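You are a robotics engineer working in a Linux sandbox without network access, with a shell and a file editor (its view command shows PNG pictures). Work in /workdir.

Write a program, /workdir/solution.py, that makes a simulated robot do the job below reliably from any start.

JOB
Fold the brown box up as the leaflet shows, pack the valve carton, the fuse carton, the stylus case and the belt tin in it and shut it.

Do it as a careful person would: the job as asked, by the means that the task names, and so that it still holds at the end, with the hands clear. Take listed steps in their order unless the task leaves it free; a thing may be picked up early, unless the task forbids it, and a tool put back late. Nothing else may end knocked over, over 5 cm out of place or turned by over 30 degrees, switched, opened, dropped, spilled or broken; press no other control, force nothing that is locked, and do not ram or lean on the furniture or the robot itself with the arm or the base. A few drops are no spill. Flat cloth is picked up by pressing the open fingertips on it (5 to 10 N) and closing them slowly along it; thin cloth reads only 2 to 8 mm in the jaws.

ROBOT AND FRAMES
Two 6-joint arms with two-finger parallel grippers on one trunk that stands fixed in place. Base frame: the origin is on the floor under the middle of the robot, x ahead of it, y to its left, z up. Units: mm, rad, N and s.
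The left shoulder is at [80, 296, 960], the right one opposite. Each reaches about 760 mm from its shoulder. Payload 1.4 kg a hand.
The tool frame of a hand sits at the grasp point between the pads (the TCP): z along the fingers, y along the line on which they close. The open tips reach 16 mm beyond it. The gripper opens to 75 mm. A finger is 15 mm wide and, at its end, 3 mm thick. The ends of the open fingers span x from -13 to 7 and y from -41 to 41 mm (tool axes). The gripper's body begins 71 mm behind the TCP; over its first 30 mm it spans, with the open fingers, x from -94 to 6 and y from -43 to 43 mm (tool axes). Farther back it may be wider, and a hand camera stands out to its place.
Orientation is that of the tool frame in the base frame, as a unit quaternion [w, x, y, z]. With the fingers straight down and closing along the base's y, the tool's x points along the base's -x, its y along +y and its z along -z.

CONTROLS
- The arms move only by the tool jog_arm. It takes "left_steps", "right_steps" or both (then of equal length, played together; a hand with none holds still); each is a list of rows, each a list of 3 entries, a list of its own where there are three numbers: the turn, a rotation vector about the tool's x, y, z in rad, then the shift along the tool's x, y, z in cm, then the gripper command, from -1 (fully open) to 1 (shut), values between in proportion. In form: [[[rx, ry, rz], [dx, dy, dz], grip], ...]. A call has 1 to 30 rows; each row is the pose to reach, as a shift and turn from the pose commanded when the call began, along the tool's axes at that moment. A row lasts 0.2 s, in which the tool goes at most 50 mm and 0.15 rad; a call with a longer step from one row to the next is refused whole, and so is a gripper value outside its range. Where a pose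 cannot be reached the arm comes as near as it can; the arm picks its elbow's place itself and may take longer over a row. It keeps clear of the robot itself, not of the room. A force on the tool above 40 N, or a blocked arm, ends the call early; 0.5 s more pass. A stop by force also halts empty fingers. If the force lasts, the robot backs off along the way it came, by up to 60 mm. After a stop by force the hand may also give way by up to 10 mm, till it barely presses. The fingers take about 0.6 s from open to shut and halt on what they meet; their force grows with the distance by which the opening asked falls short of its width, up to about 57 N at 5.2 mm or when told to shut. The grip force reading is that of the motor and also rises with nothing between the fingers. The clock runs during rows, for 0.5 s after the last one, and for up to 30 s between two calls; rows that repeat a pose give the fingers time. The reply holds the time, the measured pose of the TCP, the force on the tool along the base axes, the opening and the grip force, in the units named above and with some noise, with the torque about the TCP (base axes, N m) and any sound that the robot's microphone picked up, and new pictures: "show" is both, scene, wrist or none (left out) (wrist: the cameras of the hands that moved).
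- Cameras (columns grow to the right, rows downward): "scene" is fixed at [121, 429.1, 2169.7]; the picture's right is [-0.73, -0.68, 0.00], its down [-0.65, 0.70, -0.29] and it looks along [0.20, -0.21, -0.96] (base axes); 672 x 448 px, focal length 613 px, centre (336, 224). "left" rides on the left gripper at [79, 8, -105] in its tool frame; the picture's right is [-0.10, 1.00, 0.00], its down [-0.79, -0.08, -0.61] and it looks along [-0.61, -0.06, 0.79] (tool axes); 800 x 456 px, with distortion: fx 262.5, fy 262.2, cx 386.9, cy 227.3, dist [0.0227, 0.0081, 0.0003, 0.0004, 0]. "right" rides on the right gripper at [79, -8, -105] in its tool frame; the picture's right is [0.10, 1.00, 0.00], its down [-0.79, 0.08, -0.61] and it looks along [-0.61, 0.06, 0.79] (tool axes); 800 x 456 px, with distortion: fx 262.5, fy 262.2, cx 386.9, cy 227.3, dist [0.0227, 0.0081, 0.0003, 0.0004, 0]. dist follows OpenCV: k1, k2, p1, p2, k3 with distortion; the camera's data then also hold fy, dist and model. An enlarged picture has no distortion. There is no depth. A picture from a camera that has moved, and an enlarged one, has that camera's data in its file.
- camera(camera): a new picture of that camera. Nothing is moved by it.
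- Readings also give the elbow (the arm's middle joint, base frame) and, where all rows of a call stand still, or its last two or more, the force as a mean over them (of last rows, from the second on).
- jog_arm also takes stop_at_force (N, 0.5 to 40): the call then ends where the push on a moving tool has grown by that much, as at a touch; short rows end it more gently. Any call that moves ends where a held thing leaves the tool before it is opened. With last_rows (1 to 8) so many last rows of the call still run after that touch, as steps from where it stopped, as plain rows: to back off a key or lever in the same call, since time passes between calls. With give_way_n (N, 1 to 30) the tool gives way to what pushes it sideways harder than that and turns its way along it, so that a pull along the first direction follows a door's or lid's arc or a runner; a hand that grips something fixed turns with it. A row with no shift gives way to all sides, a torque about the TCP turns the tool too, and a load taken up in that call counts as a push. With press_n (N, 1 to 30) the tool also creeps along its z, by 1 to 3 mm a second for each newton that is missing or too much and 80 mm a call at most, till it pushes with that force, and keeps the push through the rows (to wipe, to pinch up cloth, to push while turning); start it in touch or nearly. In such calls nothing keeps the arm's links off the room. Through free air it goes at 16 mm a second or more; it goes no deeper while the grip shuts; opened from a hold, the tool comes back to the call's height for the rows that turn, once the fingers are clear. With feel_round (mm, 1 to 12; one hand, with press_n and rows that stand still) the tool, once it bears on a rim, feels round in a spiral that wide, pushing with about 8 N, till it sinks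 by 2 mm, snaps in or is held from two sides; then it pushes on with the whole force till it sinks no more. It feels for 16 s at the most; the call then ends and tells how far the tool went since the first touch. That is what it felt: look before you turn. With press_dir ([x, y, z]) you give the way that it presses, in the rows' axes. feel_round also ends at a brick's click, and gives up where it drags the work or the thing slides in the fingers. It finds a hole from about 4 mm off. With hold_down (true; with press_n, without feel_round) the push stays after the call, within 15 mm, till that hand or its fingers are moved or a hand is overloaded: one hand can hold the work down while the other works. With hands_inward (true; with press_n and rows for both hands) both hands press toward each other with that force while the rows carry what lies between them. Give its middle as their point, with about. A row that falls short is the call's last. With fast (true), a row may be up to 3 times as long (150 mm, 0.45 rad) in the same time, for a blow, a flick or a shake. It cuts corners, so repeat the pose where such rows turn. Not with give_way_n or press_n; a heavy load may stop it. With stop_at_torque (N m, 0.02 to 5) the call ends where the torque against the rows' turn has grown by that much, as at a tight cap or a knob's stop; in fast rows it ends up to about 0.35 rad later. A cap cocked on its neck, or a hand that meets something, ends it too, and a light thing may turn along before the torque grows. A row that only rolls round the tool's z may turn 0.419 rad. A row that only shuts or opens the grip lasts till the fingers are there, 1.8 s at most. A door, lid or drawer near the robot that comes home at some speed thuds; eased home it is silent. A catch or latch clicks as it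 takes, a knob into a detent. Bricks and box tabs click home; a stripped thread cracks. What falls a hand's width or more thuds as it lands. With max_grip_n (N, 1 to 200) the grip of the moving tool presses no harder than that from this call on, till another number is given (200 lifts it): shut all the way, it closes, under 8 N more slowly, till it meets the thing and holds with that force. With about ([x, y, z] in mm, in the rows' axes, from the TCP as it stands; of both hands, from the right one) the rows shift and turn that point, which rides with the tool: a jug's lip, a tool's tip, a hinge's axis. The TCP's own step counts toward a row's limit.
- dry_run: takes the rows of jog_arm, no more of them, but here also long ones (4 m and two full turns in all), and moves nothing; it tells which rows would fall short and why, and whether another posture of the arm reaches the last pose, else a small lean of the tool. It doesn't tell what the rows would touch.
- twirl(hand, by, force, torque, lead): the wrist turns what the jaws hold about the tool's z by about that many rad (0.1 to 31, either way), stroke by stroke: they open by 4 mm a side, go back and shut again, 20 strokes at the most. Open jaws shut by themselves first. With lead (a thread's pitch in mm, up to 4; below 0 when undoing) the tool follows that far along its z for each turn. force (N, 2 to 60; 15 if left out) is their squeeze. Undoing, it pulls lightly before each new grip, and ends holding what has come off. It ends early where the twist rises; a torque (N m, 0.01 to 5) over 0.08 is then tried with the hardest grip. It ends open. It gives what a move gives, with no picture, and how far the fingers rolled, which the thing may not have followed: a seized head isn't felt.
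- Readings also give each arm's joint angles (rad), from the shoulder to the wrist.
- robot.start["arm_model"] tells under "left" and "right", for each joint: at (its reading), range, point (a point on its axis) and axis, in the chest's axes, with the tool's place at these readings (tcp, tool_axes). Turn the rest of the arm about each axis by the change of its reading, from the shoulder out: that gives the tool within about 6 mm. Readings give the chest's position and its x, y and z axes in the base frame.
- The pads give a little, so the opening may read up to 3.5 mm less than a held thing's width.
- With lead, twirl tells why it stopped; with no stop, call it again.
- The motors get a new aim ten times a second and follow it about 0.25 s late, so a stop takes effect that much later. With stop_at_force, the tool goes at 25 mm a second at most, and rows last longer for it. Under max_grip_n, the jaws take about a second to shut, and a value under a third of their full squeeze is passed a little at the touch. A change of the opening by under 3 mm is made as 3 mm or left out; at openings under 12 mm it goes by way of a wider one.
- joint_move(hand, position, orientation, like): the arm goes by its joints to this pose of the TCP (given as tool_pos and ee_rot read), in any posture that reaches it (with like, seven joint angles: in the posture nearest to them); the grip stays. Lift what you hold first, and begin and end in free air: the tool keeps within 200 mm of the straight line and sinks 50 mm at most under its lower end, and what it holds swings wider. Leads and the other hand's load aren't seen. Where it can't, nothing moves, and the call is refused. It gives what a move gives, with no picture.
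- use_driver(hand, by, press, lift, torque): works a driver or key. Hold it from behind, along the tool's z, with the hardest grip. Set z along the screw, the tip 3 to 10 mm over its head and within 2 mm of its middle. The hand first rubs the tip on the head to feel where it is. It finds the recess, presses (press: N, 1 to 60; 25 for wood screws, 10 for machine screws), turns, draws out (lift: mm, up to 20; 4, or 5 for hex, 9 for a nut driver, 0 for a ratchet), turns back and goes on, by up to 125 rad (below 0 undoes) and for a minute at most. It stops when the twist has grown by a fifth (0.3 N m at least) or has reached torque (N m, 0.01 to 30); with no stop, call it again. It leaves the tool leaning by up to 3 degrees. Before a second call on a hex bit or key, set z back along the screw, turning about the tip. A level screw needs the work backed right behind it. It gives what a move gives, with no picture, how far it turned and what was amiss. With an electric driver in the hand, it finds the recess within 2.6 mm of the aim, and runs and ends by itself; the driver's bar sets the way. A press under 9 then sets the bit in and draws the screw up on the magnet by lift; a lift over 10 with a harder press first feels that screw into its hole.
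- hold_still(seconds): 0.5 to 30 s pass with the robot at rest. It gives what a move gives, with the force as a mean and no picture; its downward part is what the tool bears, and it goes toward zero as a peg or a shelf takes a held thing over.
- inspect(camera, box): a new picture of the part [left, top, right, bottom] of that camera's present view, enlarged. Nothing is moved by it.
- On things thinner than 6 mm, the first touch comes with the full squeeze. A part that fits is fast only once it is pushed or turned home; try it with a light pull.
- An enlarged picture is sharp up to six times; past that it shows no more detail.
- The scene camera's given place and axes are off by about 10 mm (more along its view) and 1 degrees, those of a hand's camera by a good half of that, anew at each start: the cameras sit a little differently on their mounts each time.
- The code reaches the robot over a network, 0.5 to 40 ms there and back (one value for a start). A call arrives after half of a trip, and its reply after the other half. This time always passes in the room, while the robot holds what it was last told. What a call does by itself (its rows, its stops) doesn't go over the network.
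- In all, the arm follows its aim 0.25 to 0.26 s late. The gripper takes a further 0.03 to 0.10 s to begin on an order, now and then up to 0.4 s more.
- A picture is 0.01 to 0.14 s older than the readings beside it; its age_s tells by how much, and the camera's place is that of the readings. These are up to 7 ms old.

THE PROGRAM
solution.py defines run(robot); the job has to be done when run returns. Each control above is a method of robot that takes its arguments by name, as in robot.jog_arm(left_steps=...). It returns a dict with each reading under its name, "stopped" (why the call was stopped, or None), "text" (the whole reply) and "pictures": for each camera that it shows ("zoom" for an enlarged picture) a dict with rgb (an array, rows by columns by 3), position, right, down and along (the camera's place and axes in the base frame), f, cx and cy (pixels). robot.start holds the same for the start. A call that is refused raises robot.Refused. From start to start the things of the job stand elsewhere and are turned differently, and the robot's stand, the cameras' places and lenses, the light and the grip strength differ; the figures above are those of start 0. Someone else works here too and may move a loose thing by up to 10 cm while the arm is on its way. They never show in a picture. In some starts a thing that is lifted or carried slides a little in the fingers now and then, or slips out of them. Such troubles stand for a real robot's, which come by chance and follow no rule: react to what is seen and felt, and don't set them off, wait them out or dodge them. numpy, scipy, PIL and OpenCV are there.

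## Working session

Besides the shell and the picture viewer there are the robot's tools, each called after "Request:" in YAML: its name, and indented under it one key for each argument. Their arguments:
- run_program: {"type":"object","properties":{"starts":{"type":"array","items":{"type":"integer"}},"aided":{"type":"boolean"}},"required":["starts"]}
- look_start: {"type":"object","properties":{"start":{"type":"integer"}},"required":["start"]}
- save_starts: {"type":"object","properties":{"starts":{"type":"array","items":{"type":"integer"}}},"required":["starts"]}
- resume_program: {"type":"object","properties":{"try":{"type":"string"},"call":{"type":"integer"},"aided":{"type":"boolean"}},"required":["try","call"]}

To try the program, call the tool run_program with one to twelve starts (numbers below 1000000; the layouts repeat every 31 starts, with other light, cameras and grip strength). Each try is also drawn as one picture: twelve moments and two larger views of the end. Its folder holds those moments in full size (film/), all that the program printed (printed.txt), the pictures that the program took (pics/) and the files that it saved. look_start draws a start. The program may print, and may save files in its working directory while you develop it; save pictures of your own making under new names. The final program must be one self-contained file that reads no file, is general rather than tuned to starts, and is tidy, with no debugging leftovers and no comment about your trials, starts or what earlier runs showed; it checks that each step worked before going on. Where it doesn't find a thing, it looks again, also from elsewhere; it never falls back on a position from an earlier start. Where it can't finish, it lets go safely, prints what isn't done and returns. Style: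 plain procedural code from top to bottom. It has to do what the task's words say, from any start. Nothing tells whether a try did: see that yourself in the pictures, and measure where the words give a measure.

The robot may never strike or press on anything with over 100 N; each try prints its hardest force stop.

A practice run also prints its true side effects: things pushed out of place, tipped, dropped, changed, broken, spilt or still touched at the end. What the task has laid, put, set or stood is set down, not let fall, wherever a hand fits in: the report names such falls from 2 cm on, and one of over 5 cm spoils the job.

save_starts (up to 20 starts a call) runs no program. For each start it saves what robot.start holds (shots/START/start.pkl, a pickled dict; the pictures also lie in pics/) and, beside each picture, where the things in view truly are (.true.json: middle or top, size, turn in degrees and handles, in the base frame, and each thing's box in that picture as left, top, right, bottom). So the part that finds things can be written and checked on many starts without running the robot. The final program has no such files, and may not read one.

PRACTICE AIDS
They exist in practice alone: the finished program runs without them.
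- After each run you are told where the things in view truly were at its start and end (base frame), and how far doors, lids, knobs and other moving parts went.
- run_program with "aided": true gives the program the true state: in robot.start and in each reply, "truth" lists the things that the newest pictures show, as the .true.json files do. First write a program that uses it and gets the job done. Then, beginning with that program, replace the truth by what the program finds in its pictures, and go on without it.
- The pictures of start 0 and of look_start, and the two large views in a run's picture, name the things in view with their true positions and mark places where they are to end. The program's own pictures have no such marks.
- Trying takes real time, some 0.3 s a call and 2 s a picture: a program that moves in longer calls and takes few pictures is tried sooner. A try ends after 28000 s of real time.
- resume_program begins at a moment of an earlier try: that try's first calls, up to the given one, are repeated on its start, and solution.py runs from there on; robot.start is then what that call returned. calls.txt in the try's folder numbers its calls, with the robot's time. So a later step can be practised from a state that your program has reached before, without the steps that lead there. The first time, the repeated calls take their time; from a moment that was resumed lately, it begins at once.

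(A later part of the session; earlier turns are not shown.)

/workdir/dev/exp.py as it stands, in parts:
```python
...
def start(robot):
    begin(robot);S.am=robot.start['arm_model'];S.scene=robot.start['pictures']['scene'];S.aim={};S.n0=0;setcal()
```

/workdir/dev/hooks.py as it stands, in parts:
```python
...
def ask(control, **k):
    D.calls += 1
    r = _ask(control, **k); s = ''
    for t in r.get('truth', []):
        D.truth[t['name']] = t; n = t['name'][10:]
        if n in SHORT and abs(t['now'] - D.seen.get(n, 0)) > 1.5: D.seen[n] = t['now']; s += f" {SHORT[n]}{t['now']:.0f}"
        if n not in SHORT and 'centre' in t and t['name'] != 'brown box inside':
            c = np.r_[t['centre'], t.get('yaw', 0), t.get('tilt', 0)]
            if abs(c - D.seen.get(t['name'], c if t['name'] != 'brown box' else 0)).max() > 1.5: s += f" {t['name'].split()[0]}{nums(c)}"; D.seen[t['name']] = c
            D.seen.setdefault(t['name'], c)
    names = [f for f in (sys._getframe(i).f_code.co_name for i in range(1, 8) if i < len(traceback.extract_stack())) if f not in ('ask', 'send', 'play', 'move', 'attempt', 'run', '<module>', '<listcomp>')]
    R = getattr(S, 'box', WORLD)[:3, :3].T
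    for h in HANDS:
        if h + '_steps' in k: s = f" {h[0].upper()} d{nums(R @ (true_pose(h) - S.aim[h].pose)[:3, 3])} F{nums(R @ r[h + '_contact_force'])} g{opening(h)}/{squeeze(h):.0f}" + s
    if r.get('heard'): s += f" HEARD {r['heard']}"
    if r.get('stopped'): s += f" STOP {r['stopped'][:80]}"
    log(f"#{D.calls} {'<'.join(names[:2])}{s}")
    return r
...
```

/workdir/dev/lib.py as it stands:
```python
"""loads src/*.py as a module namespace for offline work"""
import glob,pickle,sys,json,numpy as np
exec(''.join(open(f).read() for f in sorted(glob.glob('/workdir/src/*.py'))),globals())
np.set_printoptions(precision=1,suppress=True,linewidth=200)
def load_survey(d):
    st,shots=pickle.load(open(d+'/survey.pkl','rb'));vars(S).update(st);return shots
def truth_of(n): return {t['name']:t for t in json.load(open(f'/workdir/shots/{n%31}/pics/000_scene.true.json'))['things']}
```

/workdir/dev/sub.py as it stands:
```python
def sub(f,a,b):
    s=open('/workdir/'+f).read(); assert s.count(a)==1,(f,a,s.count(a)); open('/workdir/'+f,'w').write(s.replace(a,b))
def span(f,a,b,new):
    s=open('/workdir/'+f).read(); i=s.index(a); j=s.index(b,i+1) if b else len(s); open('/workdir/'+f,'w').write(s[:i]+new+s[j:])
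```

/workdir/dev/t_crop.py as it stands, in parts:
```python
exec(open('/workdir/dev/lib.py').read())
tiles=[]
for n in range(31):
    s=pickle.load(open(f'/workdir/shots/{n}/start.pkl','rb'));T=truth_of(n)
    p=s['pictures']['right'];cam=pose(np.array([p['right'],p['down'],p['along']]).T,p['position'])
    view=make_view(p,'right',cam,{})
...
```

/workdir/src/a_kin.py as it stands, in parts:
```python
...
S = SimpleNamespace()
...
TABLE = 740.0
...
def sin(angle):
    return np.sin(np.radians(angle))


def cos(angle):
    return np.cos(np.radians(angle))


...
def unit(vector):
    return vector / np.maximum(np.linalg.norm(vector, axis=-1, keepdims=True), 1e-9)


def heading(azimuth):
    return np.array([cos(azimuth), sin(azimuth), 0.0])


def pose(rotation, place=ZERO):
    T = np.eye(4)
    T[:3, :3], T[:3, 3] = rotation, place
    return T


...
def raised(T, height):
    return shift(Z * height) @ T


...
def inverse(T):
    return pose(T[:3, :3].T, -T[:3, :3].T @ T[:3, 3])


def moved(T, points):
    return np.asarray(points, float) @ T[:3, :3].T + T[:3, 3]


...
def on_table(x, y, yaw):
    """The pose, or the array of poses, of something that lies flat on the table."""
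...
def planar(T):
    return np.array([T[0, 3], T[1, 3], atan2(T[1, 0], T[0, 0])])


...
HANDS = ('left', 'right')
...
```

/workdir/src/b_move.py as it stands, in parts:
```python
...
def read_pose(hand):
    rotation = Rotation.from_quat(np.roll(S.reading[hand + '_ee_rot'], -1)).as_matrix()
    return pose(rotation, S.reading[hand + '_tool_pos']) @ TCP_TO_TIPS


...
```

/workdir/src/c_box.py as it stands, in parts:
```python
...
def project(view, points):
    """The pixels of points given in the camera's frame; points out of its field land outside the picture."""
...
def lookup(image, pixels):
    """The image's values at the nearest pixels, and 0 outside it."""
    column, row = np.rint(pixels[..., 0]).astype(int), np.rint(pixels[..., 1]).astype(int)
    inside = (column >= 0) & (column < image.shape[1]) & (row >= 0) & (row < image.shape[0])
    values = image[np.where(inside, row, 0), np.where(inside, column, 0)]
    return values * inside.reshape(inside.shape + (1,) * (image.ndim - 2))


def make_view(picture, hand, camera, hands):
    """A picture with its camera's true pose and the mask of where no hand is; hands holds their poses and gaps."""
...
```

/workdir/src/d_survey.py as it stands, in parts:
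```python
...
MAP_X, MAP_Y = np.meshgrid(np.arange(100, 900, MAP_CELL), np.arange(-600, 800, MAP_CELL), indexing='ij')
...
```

View /workdir/pics/m.png

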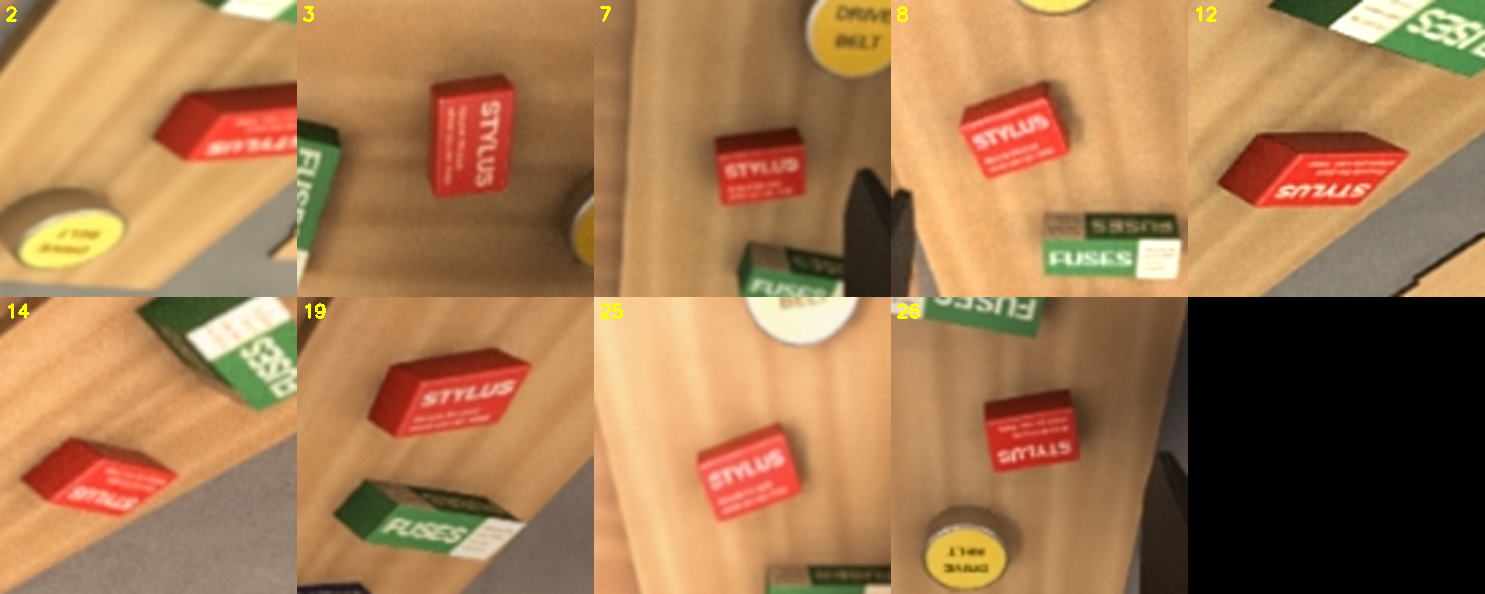

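```bash
cd /workdir; cat > src/g_things.py <<'EOF'
# ---------------------------------------------------------------- finding the things to be packed

BOARD, FLOOR = 10.0, 2.8


def rising(value, low, high):
    return np.clip((value - low) / (high - low), 0, 1)


def blueness(r, g, b):
    return rising((b - np.maximum(r, g)) / b, 0.08, 0.22)


def greenness(r, g, b):
    return rising((g - np.maximum(r, b)) / g, 0.06, 0.2)


def redness(r, g, b):
    return rising((r - 3 * g + 2 * b) / r, 0.1, 0.35) * rising(1 - b / r, 0.1, 0.25)


def yellowness(r, g, b):
    return rising(g / r - 0.3 * b / g, 0.66, 0.74) * rising(b / g, 0.94, 0.86) * rising(g / r, 1.35, 1.2)


def thing(length, width, height, hue, spot):
    """spot is where it goes in the box, with its length along the box's y. The side of a round tin is not coloured."""
    return SimpleNamespace(length=length, width=width, height=height, hue=hue, spot=spot, round=length == width,
                           coloured=height * (length != width))


THINGS = {'valve carton': thing(68, 24, 24, blueness, (-54, 0)), 'fuse carton': thing(68, 24, 24, greenness, (54, 0)),
          'stylus case': thing(42, 30, 20, redness, (0, -24)), 'belt tin': thing(47, 47, 19, yellowness, (0, 32))}


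def from_above(view, middle, height, reach, cell):
    """The level plane at that height round middle as the view shows it: colours against the mat's, and where it shows."""
    x, y = np.mgrid[-reach:reach + 1:cell, -reach:reach + 1:cell]
    cells = np.dstack([x + middle[0], y + middle[1], 0.0 * x + TABLE + height])
    pixels = project(view, moved(inverse(view.pose), cells)).astype('f4')
    colours = (cv2.remap(cv2.GaussianBlur(view.rgb, (0, 0), 0.6), pixels, None, cv2.INTER_LINEAR) + 6) / S.grey[view.hand]
    steep = unit(view.pose[:3, 3] - cells)[..., 2] > 0.45
    return cells, colours.astype('f4'), (lookup(view.room, pixels) > 3) & steep


def outside_of(item, x, y):
    """How far points, given along and across a thing, lie outside its outline."""
    if item.round:
        return np.hypot(x, y) - item.length / 2 + 0.5
    return np.maximum(abs(x) - item.length / 2, abs(y) - item.width / 2)


def pattern(item, yaw, eye):
    """Weights on and round the coloured part of a thing as seen from eye, given from the middle of its top."""
    x, y = np.mgrid[-60:61, -60:61].astype('f4')
    outside = 99
    for depth in np.linspace(0, item.coloured, 5):
        u, v = x + (x - eye[0]) * depth / eye[2], y + (y - eye[1]) * depth / eye[2]
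        outside = np.minimum(outside, outside_of(item, u * cos(yaw) + v * sin(yaw), v * cos(yaw) - u * sin(yaw)))
    rim, core, ring = (outside > -4) & (outside < 0), outside <= -4, (outside > 0) & (outside < 5)
    return (0.6 * rim / rim.sum() + 0.4 * core / core.sum() - ring / ring.sum()).astype('f4')


def level_under(view, place):
    """How high what a thing stands on is: the box's floor, the grey mat, or else the board."""
    if (abs(moved(inverse(S.box), [*place[:2], TABLE])[:2]) < [95, 68]).all():
        return FLOOR
    _, colours, shows = from_above(view, place, 0, 42, 3)
    return 0.0 if np.mean((colours[..., 0] > 1.3 * colours[..., 2]) & (colours[..., 1] > 1.1 * colours[..., 2]) & shows) < 0.2 else BOARD


def match_thing(view, item, place, level):
    """How well a thing near place matches the view at best, and the pose of its underside then."""
    cells, colours, shows = from_above(view, place, level + item.height, 88, 1)
    palest = colours.min(2)
    white = rising(palest / np.median(palest[shows]), 1.25, 1.5) * rising(palest / colours.max(2), 0.62, 0.75)
    likeness = (np.maximum(item.hue(*colours.transpose(2, 0, 1)), white) * shows).astype('f4')
    best = (-np.inf, place, 0)
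    for turns in ([0], [0]) if item.round else (range(0, 180, 10), range(-8, 9, 2)):
        _, middle, first = best
        best = (-np.inf, middle, first)
        for yaw in first + np.array(turns):
            scores = cv2.matchTemplate(likeness, pattern(item, yaw, view.pose[:3, 3] - [*middle[:2], cells[0, 0, 2]]), cv2.TM_CCORR)
            if scores.max() > best[0]:
                best = (scores.max(), cells[60:, 60:][np.unravel_index(scores.argmax(), scores.shape)], yaw)
    return best[0], raised(on_table(*best[1][:2], best[2]), level)


def sightings(view, item, middle, reach):
    """Each place round middle where the thing seems to be, as how well it matches and the pose of its underside."""
    cells, colours, shows = from_above(view, middle, BOARD + item.height, reach, 2)
    hue, found = (item.hue(*colours.transpose(2, 0, 1)) * shows).astype('f4'), []
    stands_out = cv2.GaussianBlur(hue, (0, 0), 5) - cv2.GaussianBlur(hue, (0, 0), 20)
    while stands_out.max() > 0.22 and len(found) < 5:
        place = cells[np.unravel_index(stands_out.argmax(), hue.shape)]
        stands_out[np.linalg.norm(cells - place, axis=2) < 40] = 0
        level = level_under(view, place)
        score, T = match_thing(view, item, place, level)
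        if not item.round:
            tub = SimpleNamespace(**{**vars(item), 'round': True, 'length': 41, 'height': 32, 'coloured': 32})
            score *= score > match_thing(view, tub, place, level)[0]
        found.append((score, T))
    return found
EOF
cat > dev/t_things.py <<'EOF'
exec(open('/workdir/dev/lib.py').read())
import time
tiles=[];S.errors={h:np.zeros(15) for h in HANDS};good={k:[] for k in THINGS};bad={k:[] for k in THINGS};tt=[]
for n in map(int,sys.argv[1:] or range(31)):
    s=pickle.load(open(f'/workdir/shots/{n}/start.pkl','rb'));S.reading=s;T=truth_of(n);b=T['brown box'];S.box=on_table(*b['centre'][:2],b['yaw'])
    for hand in ['right']:
        p=s['pictures'][hand];cam=pose(np.array([p['right'],p['down'],p['along']]).T,p['position'])
        view=make_view(p,hand,cam,{h:(read_pose(h),75) for h in HANDS})
        cells=np.dstack([MAP_X,MAP_Y,MAP_X*0+TABLE])[(MAP_X>360)&(MAP_X<570)&(MAP_Y>-200)&(MAP_Y<400)];px=project(view,moved(inverse(cam),cells));c=lookup(view.rgb,px)[lookup(view.room,px)>10]+3
        if len(c)<200:continue
        br=c[:,0]/c[:,2];S.grey={hand:np.median(c[br<np.percentile(br,15)],0)}
        im=np.ascontiguousarray(p['rgb'][...,::-1]);im=cv2.resize(im,None,fx=2,fy=2);P=[]
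        for name,item in THINGS.items():
            t=time.time();F=sightings(view,item,(480,-250),330);tt.append(time.time()-t);c=np.array(T[name]['centre']);hit=0
            ring=c+[45*heading(a) for a in range(0,360,30)];vis=(lookup(view.room,project(view,moved(inverse(cam),ring)))>3).all() and unit(cam[:3,3]-c)[2]>.55
            for sc,Tt in F:
                d=np.linalg.norm(Tt[:2,3]-c[:2]);dy=(planar(Tt)[2]-T[name]['yaw']+90)%180-90 if not item.round else 0
                if d<30 and sc>hit: hit=sc;info=f'{n}:{sc:.2f}/{dy:.0f}'+('m' if Tt[2,3]<745 else '')
                elif sc>.35: bad[name].append(f'{n}:{sc:.2f}@{Tt[0,3]:.0f},{Tt[1,3]:.0f}')
                if sc>.35:
                    o=[(item.length/2*cos(a),item.length/2*sin(a),item.height) for a in range(0,360,15)] if item.round else [(a*item.length/2,b*item.width/2,item.height) for a,b in((1,1),(1,-1),(-1,-1),(-1,1))]
                    q=project(view,moved(inverse(cam)@Tt,o))*2+.5;cv2.polylines(im,[np.rint(q).astype('i4')],True,(255,0,255),1);P.append(q)
            if vis: good[name].append(info if hit else f'{n}:MISS')
        if len(P)>=3:
            P=np.vstack(P);l,t_=np.maximum(P.min(0).astype(int)-25,0);r,b_=P.max(0).astype(int)+25;c=im[t_:b_,l:r];k=370/max(c.shape[:2]);c=cv2.resize(c,None,fx=k,fy=k,interpolation=cv2.INTER_AREA);o=np.zeros((372,372,3),'u1');o[:c.shape[0],:c.shape[1]]=c;cv2.putText(o,f'{n}{hand[0]}',(5,20),0,.6,(0,255,255),2);tiles.append(o)
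for k in THINGS: print(k,' '.join(good[k]),'\n   BAD',' '.join(bad[k]))
print('time',np.mean(tt),max(tt))
tiles=tiles[:12];tiles+=[tiles[0]*0]*(-len(tiles)%4)
cv2.imwrite('/workdir/pics/m.png',np.vstack([np.hstack(tiles[i:i+4]) for i in range(0,len(tiles),4)]))
EOF
python3 dev/t_things.py
python3 - <<'EOF'
exec(open('/workdir/dev/lib.py').read())
import collections
D=collections.defaultdict(list)
for n in range(31):
    T=truth_of(n)
    for k,t in T.items():
        if k not in THINGS and not k.startswith('brown box') and 'centre' in t:
            D[k].append((round(min(np.linalg.norm(np.array(t['centre'][:2])-T[i]['centre'][:2]) for i in THINGS)),n,t.get('size')))
for k in D: print(k,len(D[k]),sorted(D[k])[:3])
EOF
grep -n "def rhand" -A4 dev/*.py | grep -v resume | head -20
```

```text
valve carton 1:0.51/-6 3:0.77/-1 5:0.44/-5 6:0.69/2 7:MISS 8:0.50/0 9:MISS 10:0.74/-1 11:0.64/-2 13:0.63/-1 16:0.67/2 17:0.62/0 18:0.41/-5 20:0.58/0 23:MISS 25:0.53/0 26:0.89/5 28:MISS 29:0.67/4 30:0.61/3 
   BAD 0:0.59@401,-1 1:0.38@313,-130 4:0.56@394,-56 4:0.79@403,-38 6:0.52@806,-304 6:0.39@333,-46 7:0.52@358,10 7:0.38@270,-99 7:0.39@620,-87 7:0.53@357,10 7:0.62@283,-237 9:0.55@359,-149 15:0.59@750,-398 17:0.61@761,-410 19:0.46@454,-94 22:0.42@744,-410 23:0.52@335,-205 23:0.39@331,-222 27:0.72@453,-111 27:0.43@447,-134 28:0.65@329,-41 28:0.59@726,-295 28:0.41@329,-60 30:0.53@758,-460
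fuse carton 1:MISS 2:0.77/3 3:0.78/0 4:MISS 5:0.50/-4 6:0.73/1 8:0.51/-3 10:0.61/-4 11:0.58/1 13:0.55/-2 16:0.59/3 18:0.46/-4 19:MISS 23:MISS 25:0.53/1 26:0.70/6 28:MISS 29:0.56/3 30:0.59/2 
   BAD 0:0.56@465,-38 0:0.35@463,-54 0:0.36@517,-501 1:0.53@381,-135 1:0.44@274,-348 1:0.47@605,-382 1:0.38@463,-343 2:0.39@440,-344 2:0.47@351,-144 2:0.41@276,-381 2:0.40@276,-382 3:0.55@662,-279 3:0.50@535,-280 3:0.50@630,-279 4:0.39@730,-331 4:0.44@370,-301 4:0.68@447,-99 4:0.37@543,-340 4:0.56@438,-112 5:0.55@673,-435 5:0.49@496,-434 5:0.55@673,-435 5:0.49@634,-434 6:0.49@750,-353 6:0.43@686,-354 6:0.44@681,-354 6:0.40@285,-325 9:0.54@438,-164 9:0.54@778,-412 9:0.37@329,-399 9:0.36@706,-416 9:0.45@760,-412 10:0.36@526,-336 11:0.35@407,-434 11:0.37@452,-454 12:0.39@289,-290 14:0.39@704,-352 14:0.42@290,-288 15:0.48@647,-440 15:0.37@305,-416 15:0.48@647,-440 16:0.37@346,-344 16:0.36@476,-361 16:0.36@481,-363 17:0.56@687,-448 17:0.42@317,-410 17:0.54@684,-448 18:0.36@447,-383 18:0.39@281,-407 18:0.36@444,-383 19:0.58@387,-76 19:0.47@390,-280 19:0.44@218,-299 19:0.36@547,-319 20:0.37@713,-399 20:0.38@323,-420 20:0.45@602,-455 21:0.56@739,-419 21:0.37@389,-408 21:0.55@738,-419 21:0.41@682,-418 22:0.49@530,-178 22:0.39@770,-426 22:0.36@331,-404 22:0.47@591,-436 23:0.54@399,-237 23:0.40@701,-553 23:0.61@702,-487 23:0.41@309,-476 23:0.36@489,-481 24:0.55@699,-522 24:0.36@560,-476 24:0.55@699,-522 25:0.38@707,-331 25:0.36@441,-358 25:0.36@448,-362 26:0.36@440,-497 26:0.41@469,-293 27:0.48@416,-372 27:0.39@742,-442 27:0.36@393,-392 28:0.44@677,-317 28:0.60@393,-80 28:0.38@325,-290 28:0.41@648,-339 29:0.37@465,-322 29:0.38@334,-349 30:0.50@694,-497 30:0.56@693,-432 30:0.43@688,-497 30:0.56@692,-432
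stylus case 3:0.74/1 5:0.64/-1 6:MISS 8:0.76/0 10:0.75/-7 11:0.55/14 18:0.61/-7 19:MISS 22:0.58/-1 24:0.64/-3 25:0.77/0 26:0.78/3 28:MISS 29:0.66/2 
   BAD 0:0.59@537,-8 1:0.56@445,-104 1:0.49@536,-332 2:0.73@421,-83 4:0.60@513,-120 6:0.81@483,-11 6:0.54@567,-308 8:0.46@524,-449 9:0.65@511,-110 9:0.51@609,-376 10:0.44@520,-392 15:0.41@544,-401 17:0.48@562,-404 19:0.64@323,-112 20:0.50@579,-414 21:0.48@657,-377 23:0.54@556,-508 26:0.47@494,-342 28:0.55@462,-56 30:0.52@549,-456
belt tin 3:0.46/0 5:0.89/0 7:0.90/0 8:0.91/0 10:0.83/0 11:0.64/0 13:0.86/0 14:0.87/0 16:0.88/0 18:0.90/0 22:MISS 25:0.90/0 26:0.82/0 29:0.76/0 
   BAD 0:0.44@751,-527 0:0.46@742,-291 1:0.45@723,-368 1:0.36@526,-378 1:0.37@613,-385 1:0.37@523,-378 2:0.85@499,-112 5:0.36@619,-433 5:0.41@698,-437 5:0.43@700,-437 6:0.60@560,-45 6:0.38@676,-353 8:0.36@555,-468 8:0.40@461,-165 10:0.36@421,-535 10:0.36@531,-394 15:0.76@389,-228 15:0.41@608,-393 15:0.36@553,-442 17:0.36@571,-446 17:0.36@571,-446 19:0.71@252,-85 19:0.35@560,-324 20:0.46@644,-459 20:0.37@583,-457 20:0.38@584,-457 21:0.46@760,-420 21:0.36@666,-420 21:0.37@663,-420 22:0.36@589,-439 22:0.36@693,-446 22:0.47@391,-149 24:0.54@400,-80 24:0.48@719,-473 25:0.42@430,-149 26:0.37@524,-345 27:0.36@732,-444 28:0.49@522,-105 30:0.38@551,-496 30:0.38@551,-496
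time 0.7793950246226403 2.5096302032470703
putty tin 11 [(169, 14, [40.0, 40.0, 34.0]), (171, 27, [40.0, 40.0, 34.0]), (172, 3, [40.0, 40.0, 34.0])]
record brush 2 [(234, 12, [80.0, 30.0, 38.0]), (237, 1, [80.0, 30.0, 38.0])]
order board 15 [(31, 3, [170.0, 310.0, 10.0]), (31, 25, [170.0, 310.0, 10.0]), (31, 26, [170.0, 310.0, 10.0])]
wooden case 1 [(392, 12, [210.0, 260.0, 30.0])]
dev/fw2.py:9:def rhand(c,lam,g,sg=1,beta=10):
dev/fw2.py-10-    R=tool(O,180,lam,90)[:3,:3]@ry(-beta);return pose(R,c-sg*g/2*R[:,1])
dev/fw2.py-11-def rtip(c,lam,g,F=O,ask=None,sg=1,**k): return W(rhand(c,lam,g,sg),g if ask is None else ask,F,[0,sg*g/2,0],**k)
dev/fw2.py-12-def follow(h,steps,F,top,extra=lambda:{},tag=''):
dev/fw2.py-13-    """steps: (pose, gap, contact in tool axes, push direction); the push grows till the fingertip keeps up"""
```

View /workdir/pics/m.png

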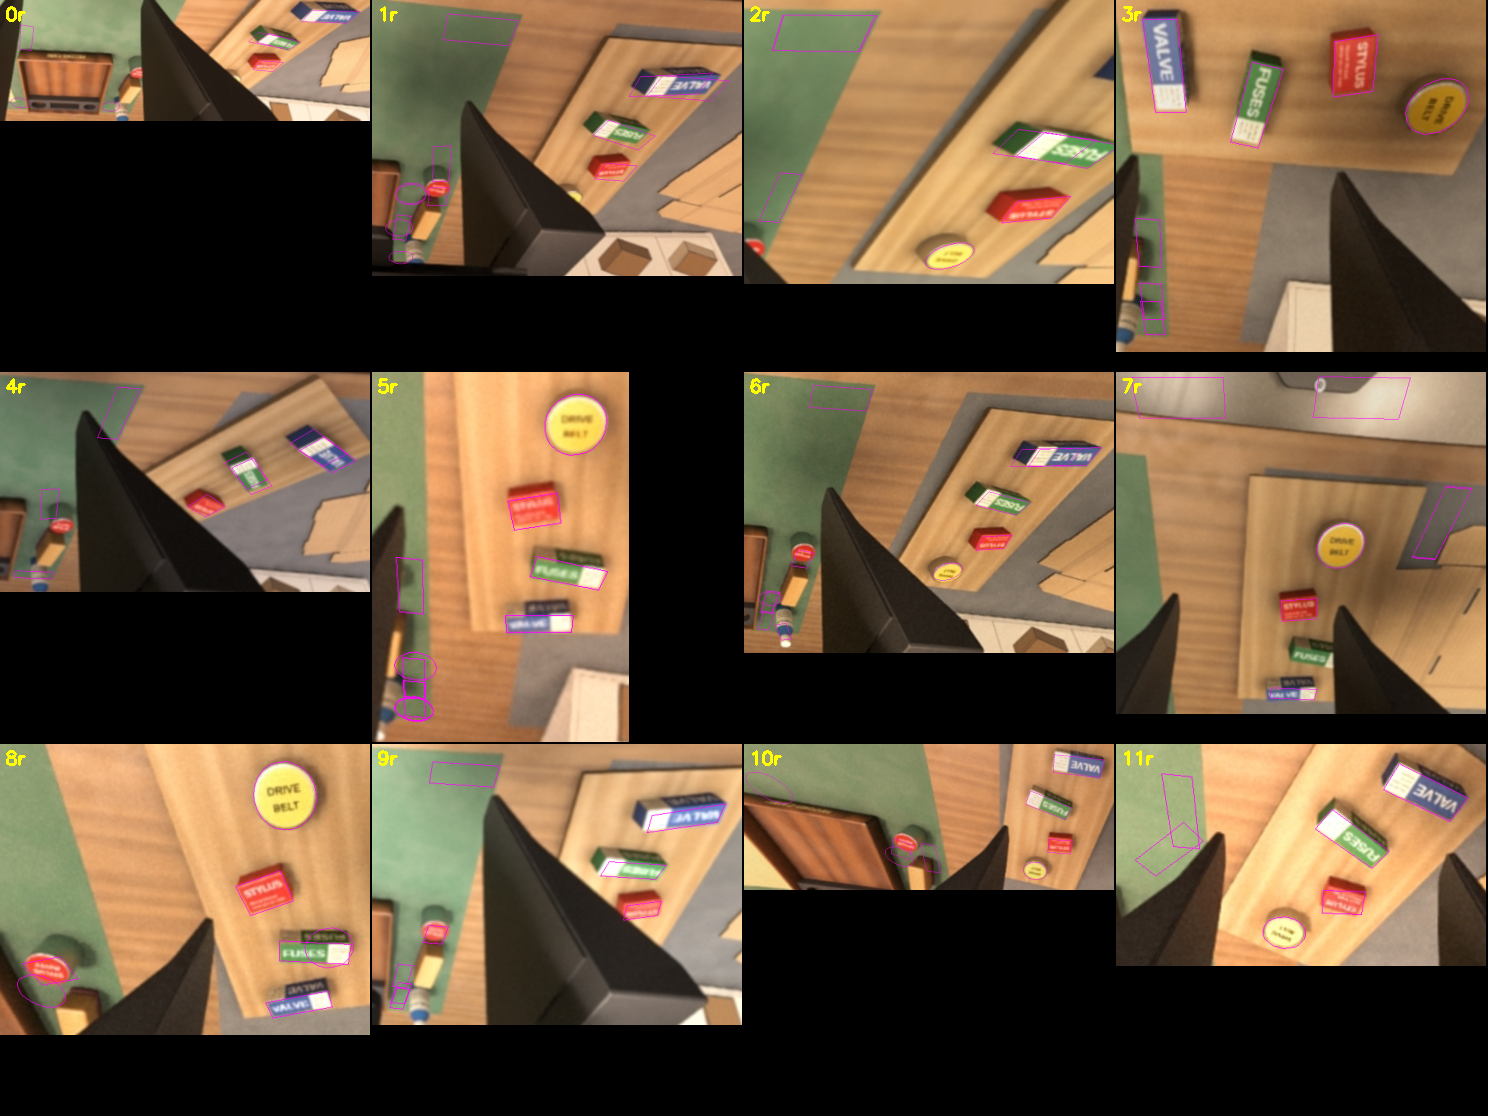

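```bash
cd /workdir; cat dev/sub.py; python3 - <<'EOF'
exec(open('/workdir/dev/sub.py').read())
f='src/g_things.py'
span(f,'def thing(','THINGS =','''def thing(length, width, height, hue=None, spot=None):
    """spot is where it goes in the box, with its length along the box's y."""
    return SimpleNamespace(length=length, width=width, height=height, hue=hue, spot=spot, round=length == width)


''')
span(f,'def pattern(','def level_under','''def pattern(item, yaw, eye):
    """Weights for a thing's top and against what lies round it, as seen from eye, given from the middle of the top."""
    x, y = np.mgrid[-60:61, -60:61].astype('f4')
    levels = [(x + (x - eye[0]) * depth / eye[2], y + (y - eye[1]) * depth / eye[2]) for depth in np.linspace(0, item.height, 5)]
    outside = np.array([outside_of(item, u * cos(yaw) + v * sin(yaw), v * cos(yaw) - u * sin(yaw)) for u, v in levels])
    rim, core, ring = (outside[0] > -4) & (outside[0] < 0), outside[0] <= -4, (outside.min(0) > 0.5) & (outside.min(0) < 7)
    return (0.6 * rim / rim.sum() + 0.4 * core / core.sum() - 1.6 * ring / ring.sum()).astype('f4')


''')
sub(f,"likeness = (np.maximum(item.hue(*colours.transpose(2, 0, 1)), white) * shows).astype('f4')","likeness = np.where(shows, np.maximum(item.hue(*colours.transpose(2, 0, 1)), white), 0.3).astype('f4')")
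span(f,"        if not item.round:\n            tub","        found.append","""        if not item.round and score < match_thing(view, thing(41, 41, 30, item.hue), place, level)[0]:
            score = 0
""")
sub(f,"rising(g / r, 1.35, 1.2)","rising(g / r, 1.25, 1.12)")
EOF
sed -i 's/if d<30 and sc>hit/if d<62 and sc>hit/; s/sc>.35/sc>.4/g' dev/t_things.py; python3 dev/t_things.py
```

```text
def sub(f,a,b):
    s=open('/workdir/'+f).read(); assert s.count(a)==1,(f,a,s.count(a)); open('/workdir/'+f,'w').write(s.replace(a,b))
def span(f,a,b,new):
    s=open('/workdir/'+f).read(); i=s.index(a); j=s.index(b,i+1) if b else len(s); open('/workdir/'+f,'w').write(s[:i]+new+s[j:])
valve carton 1:0.87/4 3:0.94/-1 5:0.82/-5 6:0.91/2 7:0.41/27m 8:0.88/0 9:0.85/4 10:0.94/-5 11:0.91/0 13:0.96/-3 16:0.95/2 17:0.93/2 18:0.80/-5 20:0.92/2 23:0.87/2 25:0.92/0 26:0.96/5 28:0.91/4 29:0.93/4 30:0.95/3 
   BAD 0:0.61@401,-24 1:0.74@708,-347 1:0.72@313,-130 6:0.66@332,-46 7:0.41@355,10 15:0.61@750,-398 17:0.72@739,-414 20:0.63@354,-200 23:0.72@330,-222 27:0.69@446,-134 28:0.64@705,-302 28:0.70@328,-60
fuse carton 1:0.86/3 2:0.84/5 3:0.93/0 4:0.87/1 5:0.87/-2 6:0.91/1 8:0.81/-3 10:0.87/-4 11:0.87/1 13:0.89/-2 16:0.92/3 18:0.84/-4 19:0.89/1 23:0.89/1 25:0.80/1 26:0.95/4 28:0.80/5 29:0.91/5 30:0.93/4 
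   BAD 0:0.68@462,-54 1:0.45@691,-353 1:0.48@603,-383 2:0.71@350,-144 3:0.43@526,-278 3:0.54@619,-278 4:0.49@717,-341 4:0.41@369,-301 4:0.78@437,-112 5:0.59@673,-435 5:0.48@527,-432 5:0.59@673,-435 5:0.52@631,-434 6:0.49@761,-336 6:0.40@680,-354 9:0.57@777,-413 9:0.46@760,-413 14:0.43@702,-347 15:0.50@683,-425 15:0.46@646,-441 17:0.57@686,-449 17:0.55@684,-449 19:0.50@617,-322 20:0.45@712,-399 21:0.57@739,-419 21:0.57@738,-419 23:0.50@720,-542 23:0.70@702,-487 24:0.61@698,-524 24:0.61@698,-524 27:0.52@742,-443 28:0.50@651,-342 28:0.42@648,-342 30:0.46@710,-486 30:0.60@692,-433 30:0.62@692,-433
stylus case 3:0.94/1 5:0.87/-1 6:0.91/2 8:0.95/0 10:0.96/-7 11:0.84/-2 18:0.87/-1 19:0.93/0 22:0.82/-1 24:0.81/-1 25:0.93/0 26:0.96/3 28:0.79/2 29:0.88/0 
   BAD 1:0.66@522,-337 9:0.70@508,-112 9:0.80@607,-377 15:0.66@544,-401 17:0.79@561,-405 20:0.84@578,-415 21:0.85@656,-377 23:0.82@553,-507 30:0.79@536,-460
belt tin 3:0.47/0 5:0.89/0 7:0.93/0 8:0.92/0 10:0.95/0 11:0.60/0 13:0.92/0 14:0.89/0 16:0.90/0 18:0.92/0 22:0.44/0 25:0.91/0 26:0.83/0 29:0.76/0 
   BAD 5:0.45@464,-274 8:0.42@463,-167 17:0.40@719,-416 18:0.40@578,-219 24:0.45@718,-470
time 0.7419265104878333 2.1398088932037354
```

```bash
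cd /workdir; cat > dev/t_tin.py <<'EOF'
exec(open('/workdir/dev/lib.py').read())
S.errors={h:np.zeros(15) for h in HANDS}
for n in range(31):
    s=pickle.load(open(f'/workdir/shots/{n}/start.pkl','rb'));S.reading=s;T=truth_of(n);b=T['brown box'];S.box=on_table(*b['centre'][:2],b['yaw'])
    hand='right';p=s['pictures'][hand];cam=pose(np.array([p['right'],p['down'],p['along']]).T,p['position'])
    view=make_view(p,hand,cam,{h:(read_pose(h),75) for h in HANDS})
    cells=np.dstack([MAP_X,MAP_Y,MAP_X*0+TABLE])[(MAP_X>360)&(MAP_X<570)&(MAP_Y>-200)&(MAP_Y<400)];px=project(view,moved(inverse(cam),cells));c=lookup(view.rgb,px)[lookup(view.room,px)>10]+3
    if len(c)<200:continue
    br=c[:,0]/c[:,2];S.grey={hand:np.median(c[br<np.percentile(br,15)],0)}
    c=np.array(T['belt tin']['centre']);F=[f for f in sightings(view,THINGS['belt tin'],c,100) if np.linalg.norm(f[1][:2,3]-c[:2])<50]
    if not F: continue
    sc,Tt=max(F,key=lambda f:f[0]);cells,col,sh=from_above(view,Tt[:3,3],29,50,1);d=np.linalg.norm(cells[...,:2]-Tt[:2,3],axis=2)
    a=np.median(col[(d<20)&(d>14)],0);w=np.median(col[(d>32)&sh],0)
    f=lambda c:f'g/r {c[1]/c[0]:.2f} b/g {c[2]/c[1]:.2f} y {c[1]/c[0]-.3*c[2]/c[1]:.2f} G {c[1]:.2f}'
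    print(n,f'{sc:.2f}',S.grey[hand],'tin',f(a),'| wood',f(w))
EOF
python3 dev/t_tin.py
```

```text
1 0.19 [147. 129. 115.] tin g/r 0.92 b/g 0.95 y 0.63 G 0.27 | wood g/r 0.83 b/g 0.73 y 0.61 G 1.25
2 0.95 [157. 149. 129.] tin g/r 1.01 b/g 0.57 y 0.84 G 1.68 | wood g/r 0.84 b/g 0.80 y 0.60 G 1.14
3 0.47 [142. 127. 109.] tin g/r 0.83 b/g 0.28 y 0.75 G 0.97 | wood g/r 0.80 b/g 0.75 y 0.58 G 0.77
5 0.89 [184. 160. 142.] tin g/r 1.06 b/g 0.55 y 0.89 G 1.49 | wood g/r 0.83 b/g 0.73 y 0.61 G 1.06
6 0.78 [122. 110.  95.] tin g/r 0.97 b/g 0.51 y 0.82 G 2.06 | wood g/r 0.82 b/g 0.73 y 0.60 G 1.40
7 0.93 [233. 187. 129.] tin g/r 0.96 b/g 0.51 y 0.80 G 0.89 | wood g/r 0.94 b/g 0.95 y 0.65 G 0.60
8 0.92 [125. 114.  98.] tin g/r 1.03 b/g 0.57 y 0.86 G 2.15 | wood g/r 0.83 b/g 0.78 y 0.60 G 1.55
10 0.95 [118.  101.5  87. ] tin g/r 1.05 b/g 0.64 y 0.86 G 2.22 | wood g/r 0.83 b/g 0.83 y 0.58 G 1.53
11 0.60 [192. 169. 149.] tin g/r 1.12 b/g 0.80 y 0.88 G 1.52 | wood g/r 0.88 b/g 0.74 y 0.66 G 1.19
12 0.93 [142. 134. 117.] tin g/r 0.99 b/g 0.49 y 0.84 G 1.80 | wood g/r 0.83 b/g 0.76 y 0.60 G 1.25
13 0.92 [114.  107.5  95. ] tin g/r 1.05 b/g 0.75 y 0.83 G 2.18 | wood g/r 0.83 b/g 0.81 y 0.59 G 1.57
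14 0.89 [154. 135. 118.] tin g/r 1.04 b/g 0.64 y 0.85 G 1.74 | wood g/r 0.82 b/g 0.75 y 0.59 G 1.23
15 0.74 [163. 145. 133.] tin g/r 1.10 b/g 0.80 y 0.86 G 1.75 | wood g/r 0.85 b/g 0.74 y 0.63 G 1.34
16 0.90 [142. 137. 126.] tin g/r 0.99 b/g 0.57 y 0.82 G 1.73 | wood g/r 0.82 b/g 0.81 y 0.58 G 1.20
18 0.92 [161. 148. 135.] tin g/r 1.06 b/g 0.66 y 0.86 G 1.61 | wood g/r 0.85 b/g 0.74 y 0.62 G 1.18
19 0.71 [131. 116. 103.] tin g/r 1.01 b/g 0.58 y 0.83 G 1.71 | wood g/r 0.82 b/g 0.73 y 0.60 G 1.22
21 0.72 [137. 127. 116.] tin g/r 1.04 b/g 0.64 y 0.85 G 1.81 | wood g/r 0.83 b/g 0.73 y 0.61 G 1.29
22 0.44 [164. 150. 136.] tin g/r 1.09 b/g 0.90 y 0.82 G 1.57 | wood g/r 0.89 b/g 0.81 y 0.64 G 1.25
24 0.30 [194. 171. 154.] tin g/r 1.13 b/g 0.79 y 0.89 G 1.51 | wood g/r 0.95 b/g 0.79 y 0.71 G 1.27
25 0.91 [157. 139. 125.] tin g/r 1.12 b/g 0.91 y 0.84 G 1.82 | wood g/r 0.88 b/g 0.79 y 0.64 G 1.39
26 0.83 [121. 110. 102.] tin g/r 0.90 b/g 0.43 y 0.77 G 1.75 | wood g/r 0.83 b/g 0.78 y 0.60 G 1.20
29 0.76 [113. 104.  98.] tin g/r 1.04 b/g 0.62 y 0.85 G 2.36 | wood g/r 0.82 b/g 0.80 y 0.58 G 1.65
```

```bash
cd /workdir; python3 - <<'EOF'
exec(open('/workdir/dev/sub.py').read())
f='src/g_things.py'
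span(f,'def yellowness(','def thing(','''def yellowness(r, g, b):
    """Told against the wood and the card round it, since bright light makes these yellowish too."""
    yellow = g / r - 0.3 * b / g
    ground = np.clip(np.median(np.r_[yellow[(b < 0.87 * g) & (g < r)], 0.6]), 0.56, 0.72)
    return rising(yellow - ground, 0.06, 0.13) * rising(b / g, 0.98, 0.92) * rising(g / r, 1.28, 1.18)


''')
span(f,'def level_under(','def match_thing(','''def level_under(view, place):
    """How high what a thing stands on is: the box's floor, the board, or the table; None on the coloured mat beyond."""
    if (abs(moved(inverse(S.box), [*place[:2], TABLE])[:2]) < [95, 68]).all():
        return FLOOR
    cells, colours, shows = from_above(view, place, BOARD, 60, 3)
    r, g, b = colours[shows & (np.linalg.norm(cells - place, axis=2) > 44)].T
    if len(r) < 100 or np.mean(g > 1.1 * np.maximum(r, b)) > 0.2:
        return None
    return BOARD if np.mean(r > 1.25 * b) > 0.3 else 0.0


''')
sub(f,"""        level = level_under(view, place)
""","""        level = level_under(view, place)
        if level is None:
            continue
""")
sub(f,"thing(41, 41, 30, item.hue)","thing(39, 39, 30, item.hue)")
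EOF
python3 dev/t_things.py
```

```text
valve carton 1:0.87/4 3:MISS 5:0.82/-5 6:0.91/2 7:0.41/27m 8:0.88/0 9:0.85/4 10:0.94/-5 11:0.91/0 13:0.96/-3 16:0.95/2 17:0.93/2 18:0.80/-5 20:0.92/2 23:0.87/2 25:0.92/0 26:0.96/5 28:0.91/4 29:0.93/4 30:0.95/3 
   BAD 0:0.61@401,-24 1:0.72@313,-130 6:0.66@332,-46 7:0.41@355,10 15:0.61@750,-398 20:0.63@354,-200 23:0.72@330,-222 27:0.69@446,-134 28:0.70@328,-60
fuse carton 1:0.86/3 2:0.84/5 3:0.93/0 4:0.87/1 5:0.87/-2 6:0.91/1 8:0.81/-3 10:0.87/-4 11:0.87/1 13:0.89/-2 16:0.92/3 18:0.84/-4 19:0.89/1 23:0.89/1 25:0.80/1 26:0.95/4 28:0.80/5 29:0.91/5 30:0.93/4 
   BAD 0:0.68@462,-54 0:0.61@729,-525 1:0.45@691,-353 1:0.48@603,-383 1:0.76@375,-152 1:0.45@590,-383 2:0.71@350,-144 3:0.43@526,-278 3:0.54@619,-278 3:0.43@526,-278 4:0.49@717,-341 4:0.78@437,-112 5:0.48@527,-432 5:0.59@673,-435 5:0.52@631,-434 5:0.48@527,-432 6:0.40@680,-354 6:0.70@401,-70 9:0.57@777,-413 9:0.46@760,-413 9:0.55@437,-184 14:0.43@702,-347 15:0.50@683,-425 15:0.46@646,-441 17:0.57@686,-449 17:0.55@684,-449 17:0.43@638,-448 17:0.69@408,-220 19:0.63@384,-98 20:0.45@712,-399 20:0.67@416,-228 20:0.45@710,-399 21:0.57@739,-419 21:0.57@738,-419 22:0.71@522,-195 23:0.82@391,-250 23:0.70@702,-487 24:0.61@698,-524 24:0.61@698,-524 27:0.52@742,-443 27:0.52@742,-442 27:0.60@668,-441 28:0.50@651,-342 28:0.42@648,-342 28:0.69@388,-96 30:0.70@388,-246
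stylus case 3:0.94/1 5:0.87/-1 6:0.91/2 8:0.95/0 10:0.96/-7 11:0.84/-2 18:0.87/-1 19:0.93/0 22:0.82/-1 24:0.81/-1 25:0.93/0 26:0.96/3 28:0.79/2 29:0.88/0 
   BAD 9:0.70@508,-112
belt tin 3:0.58/0 5:0.90/0 7:0.50/0m 8:0.94/0 10:0.96/0 11:0.70/0 13:0.89/0 14:0.90/0 16:0.91/0 18:0.87/0 22:0.56/0 25:0.92/0 26:0.82/0 29:0.77/0 
   BAD 5:0.46@464,-274 8:0.43@463,-167 18:0.44@578,-219 24:0.45@473,-146
time 0.5801435285998929 1.9899506568908691
```

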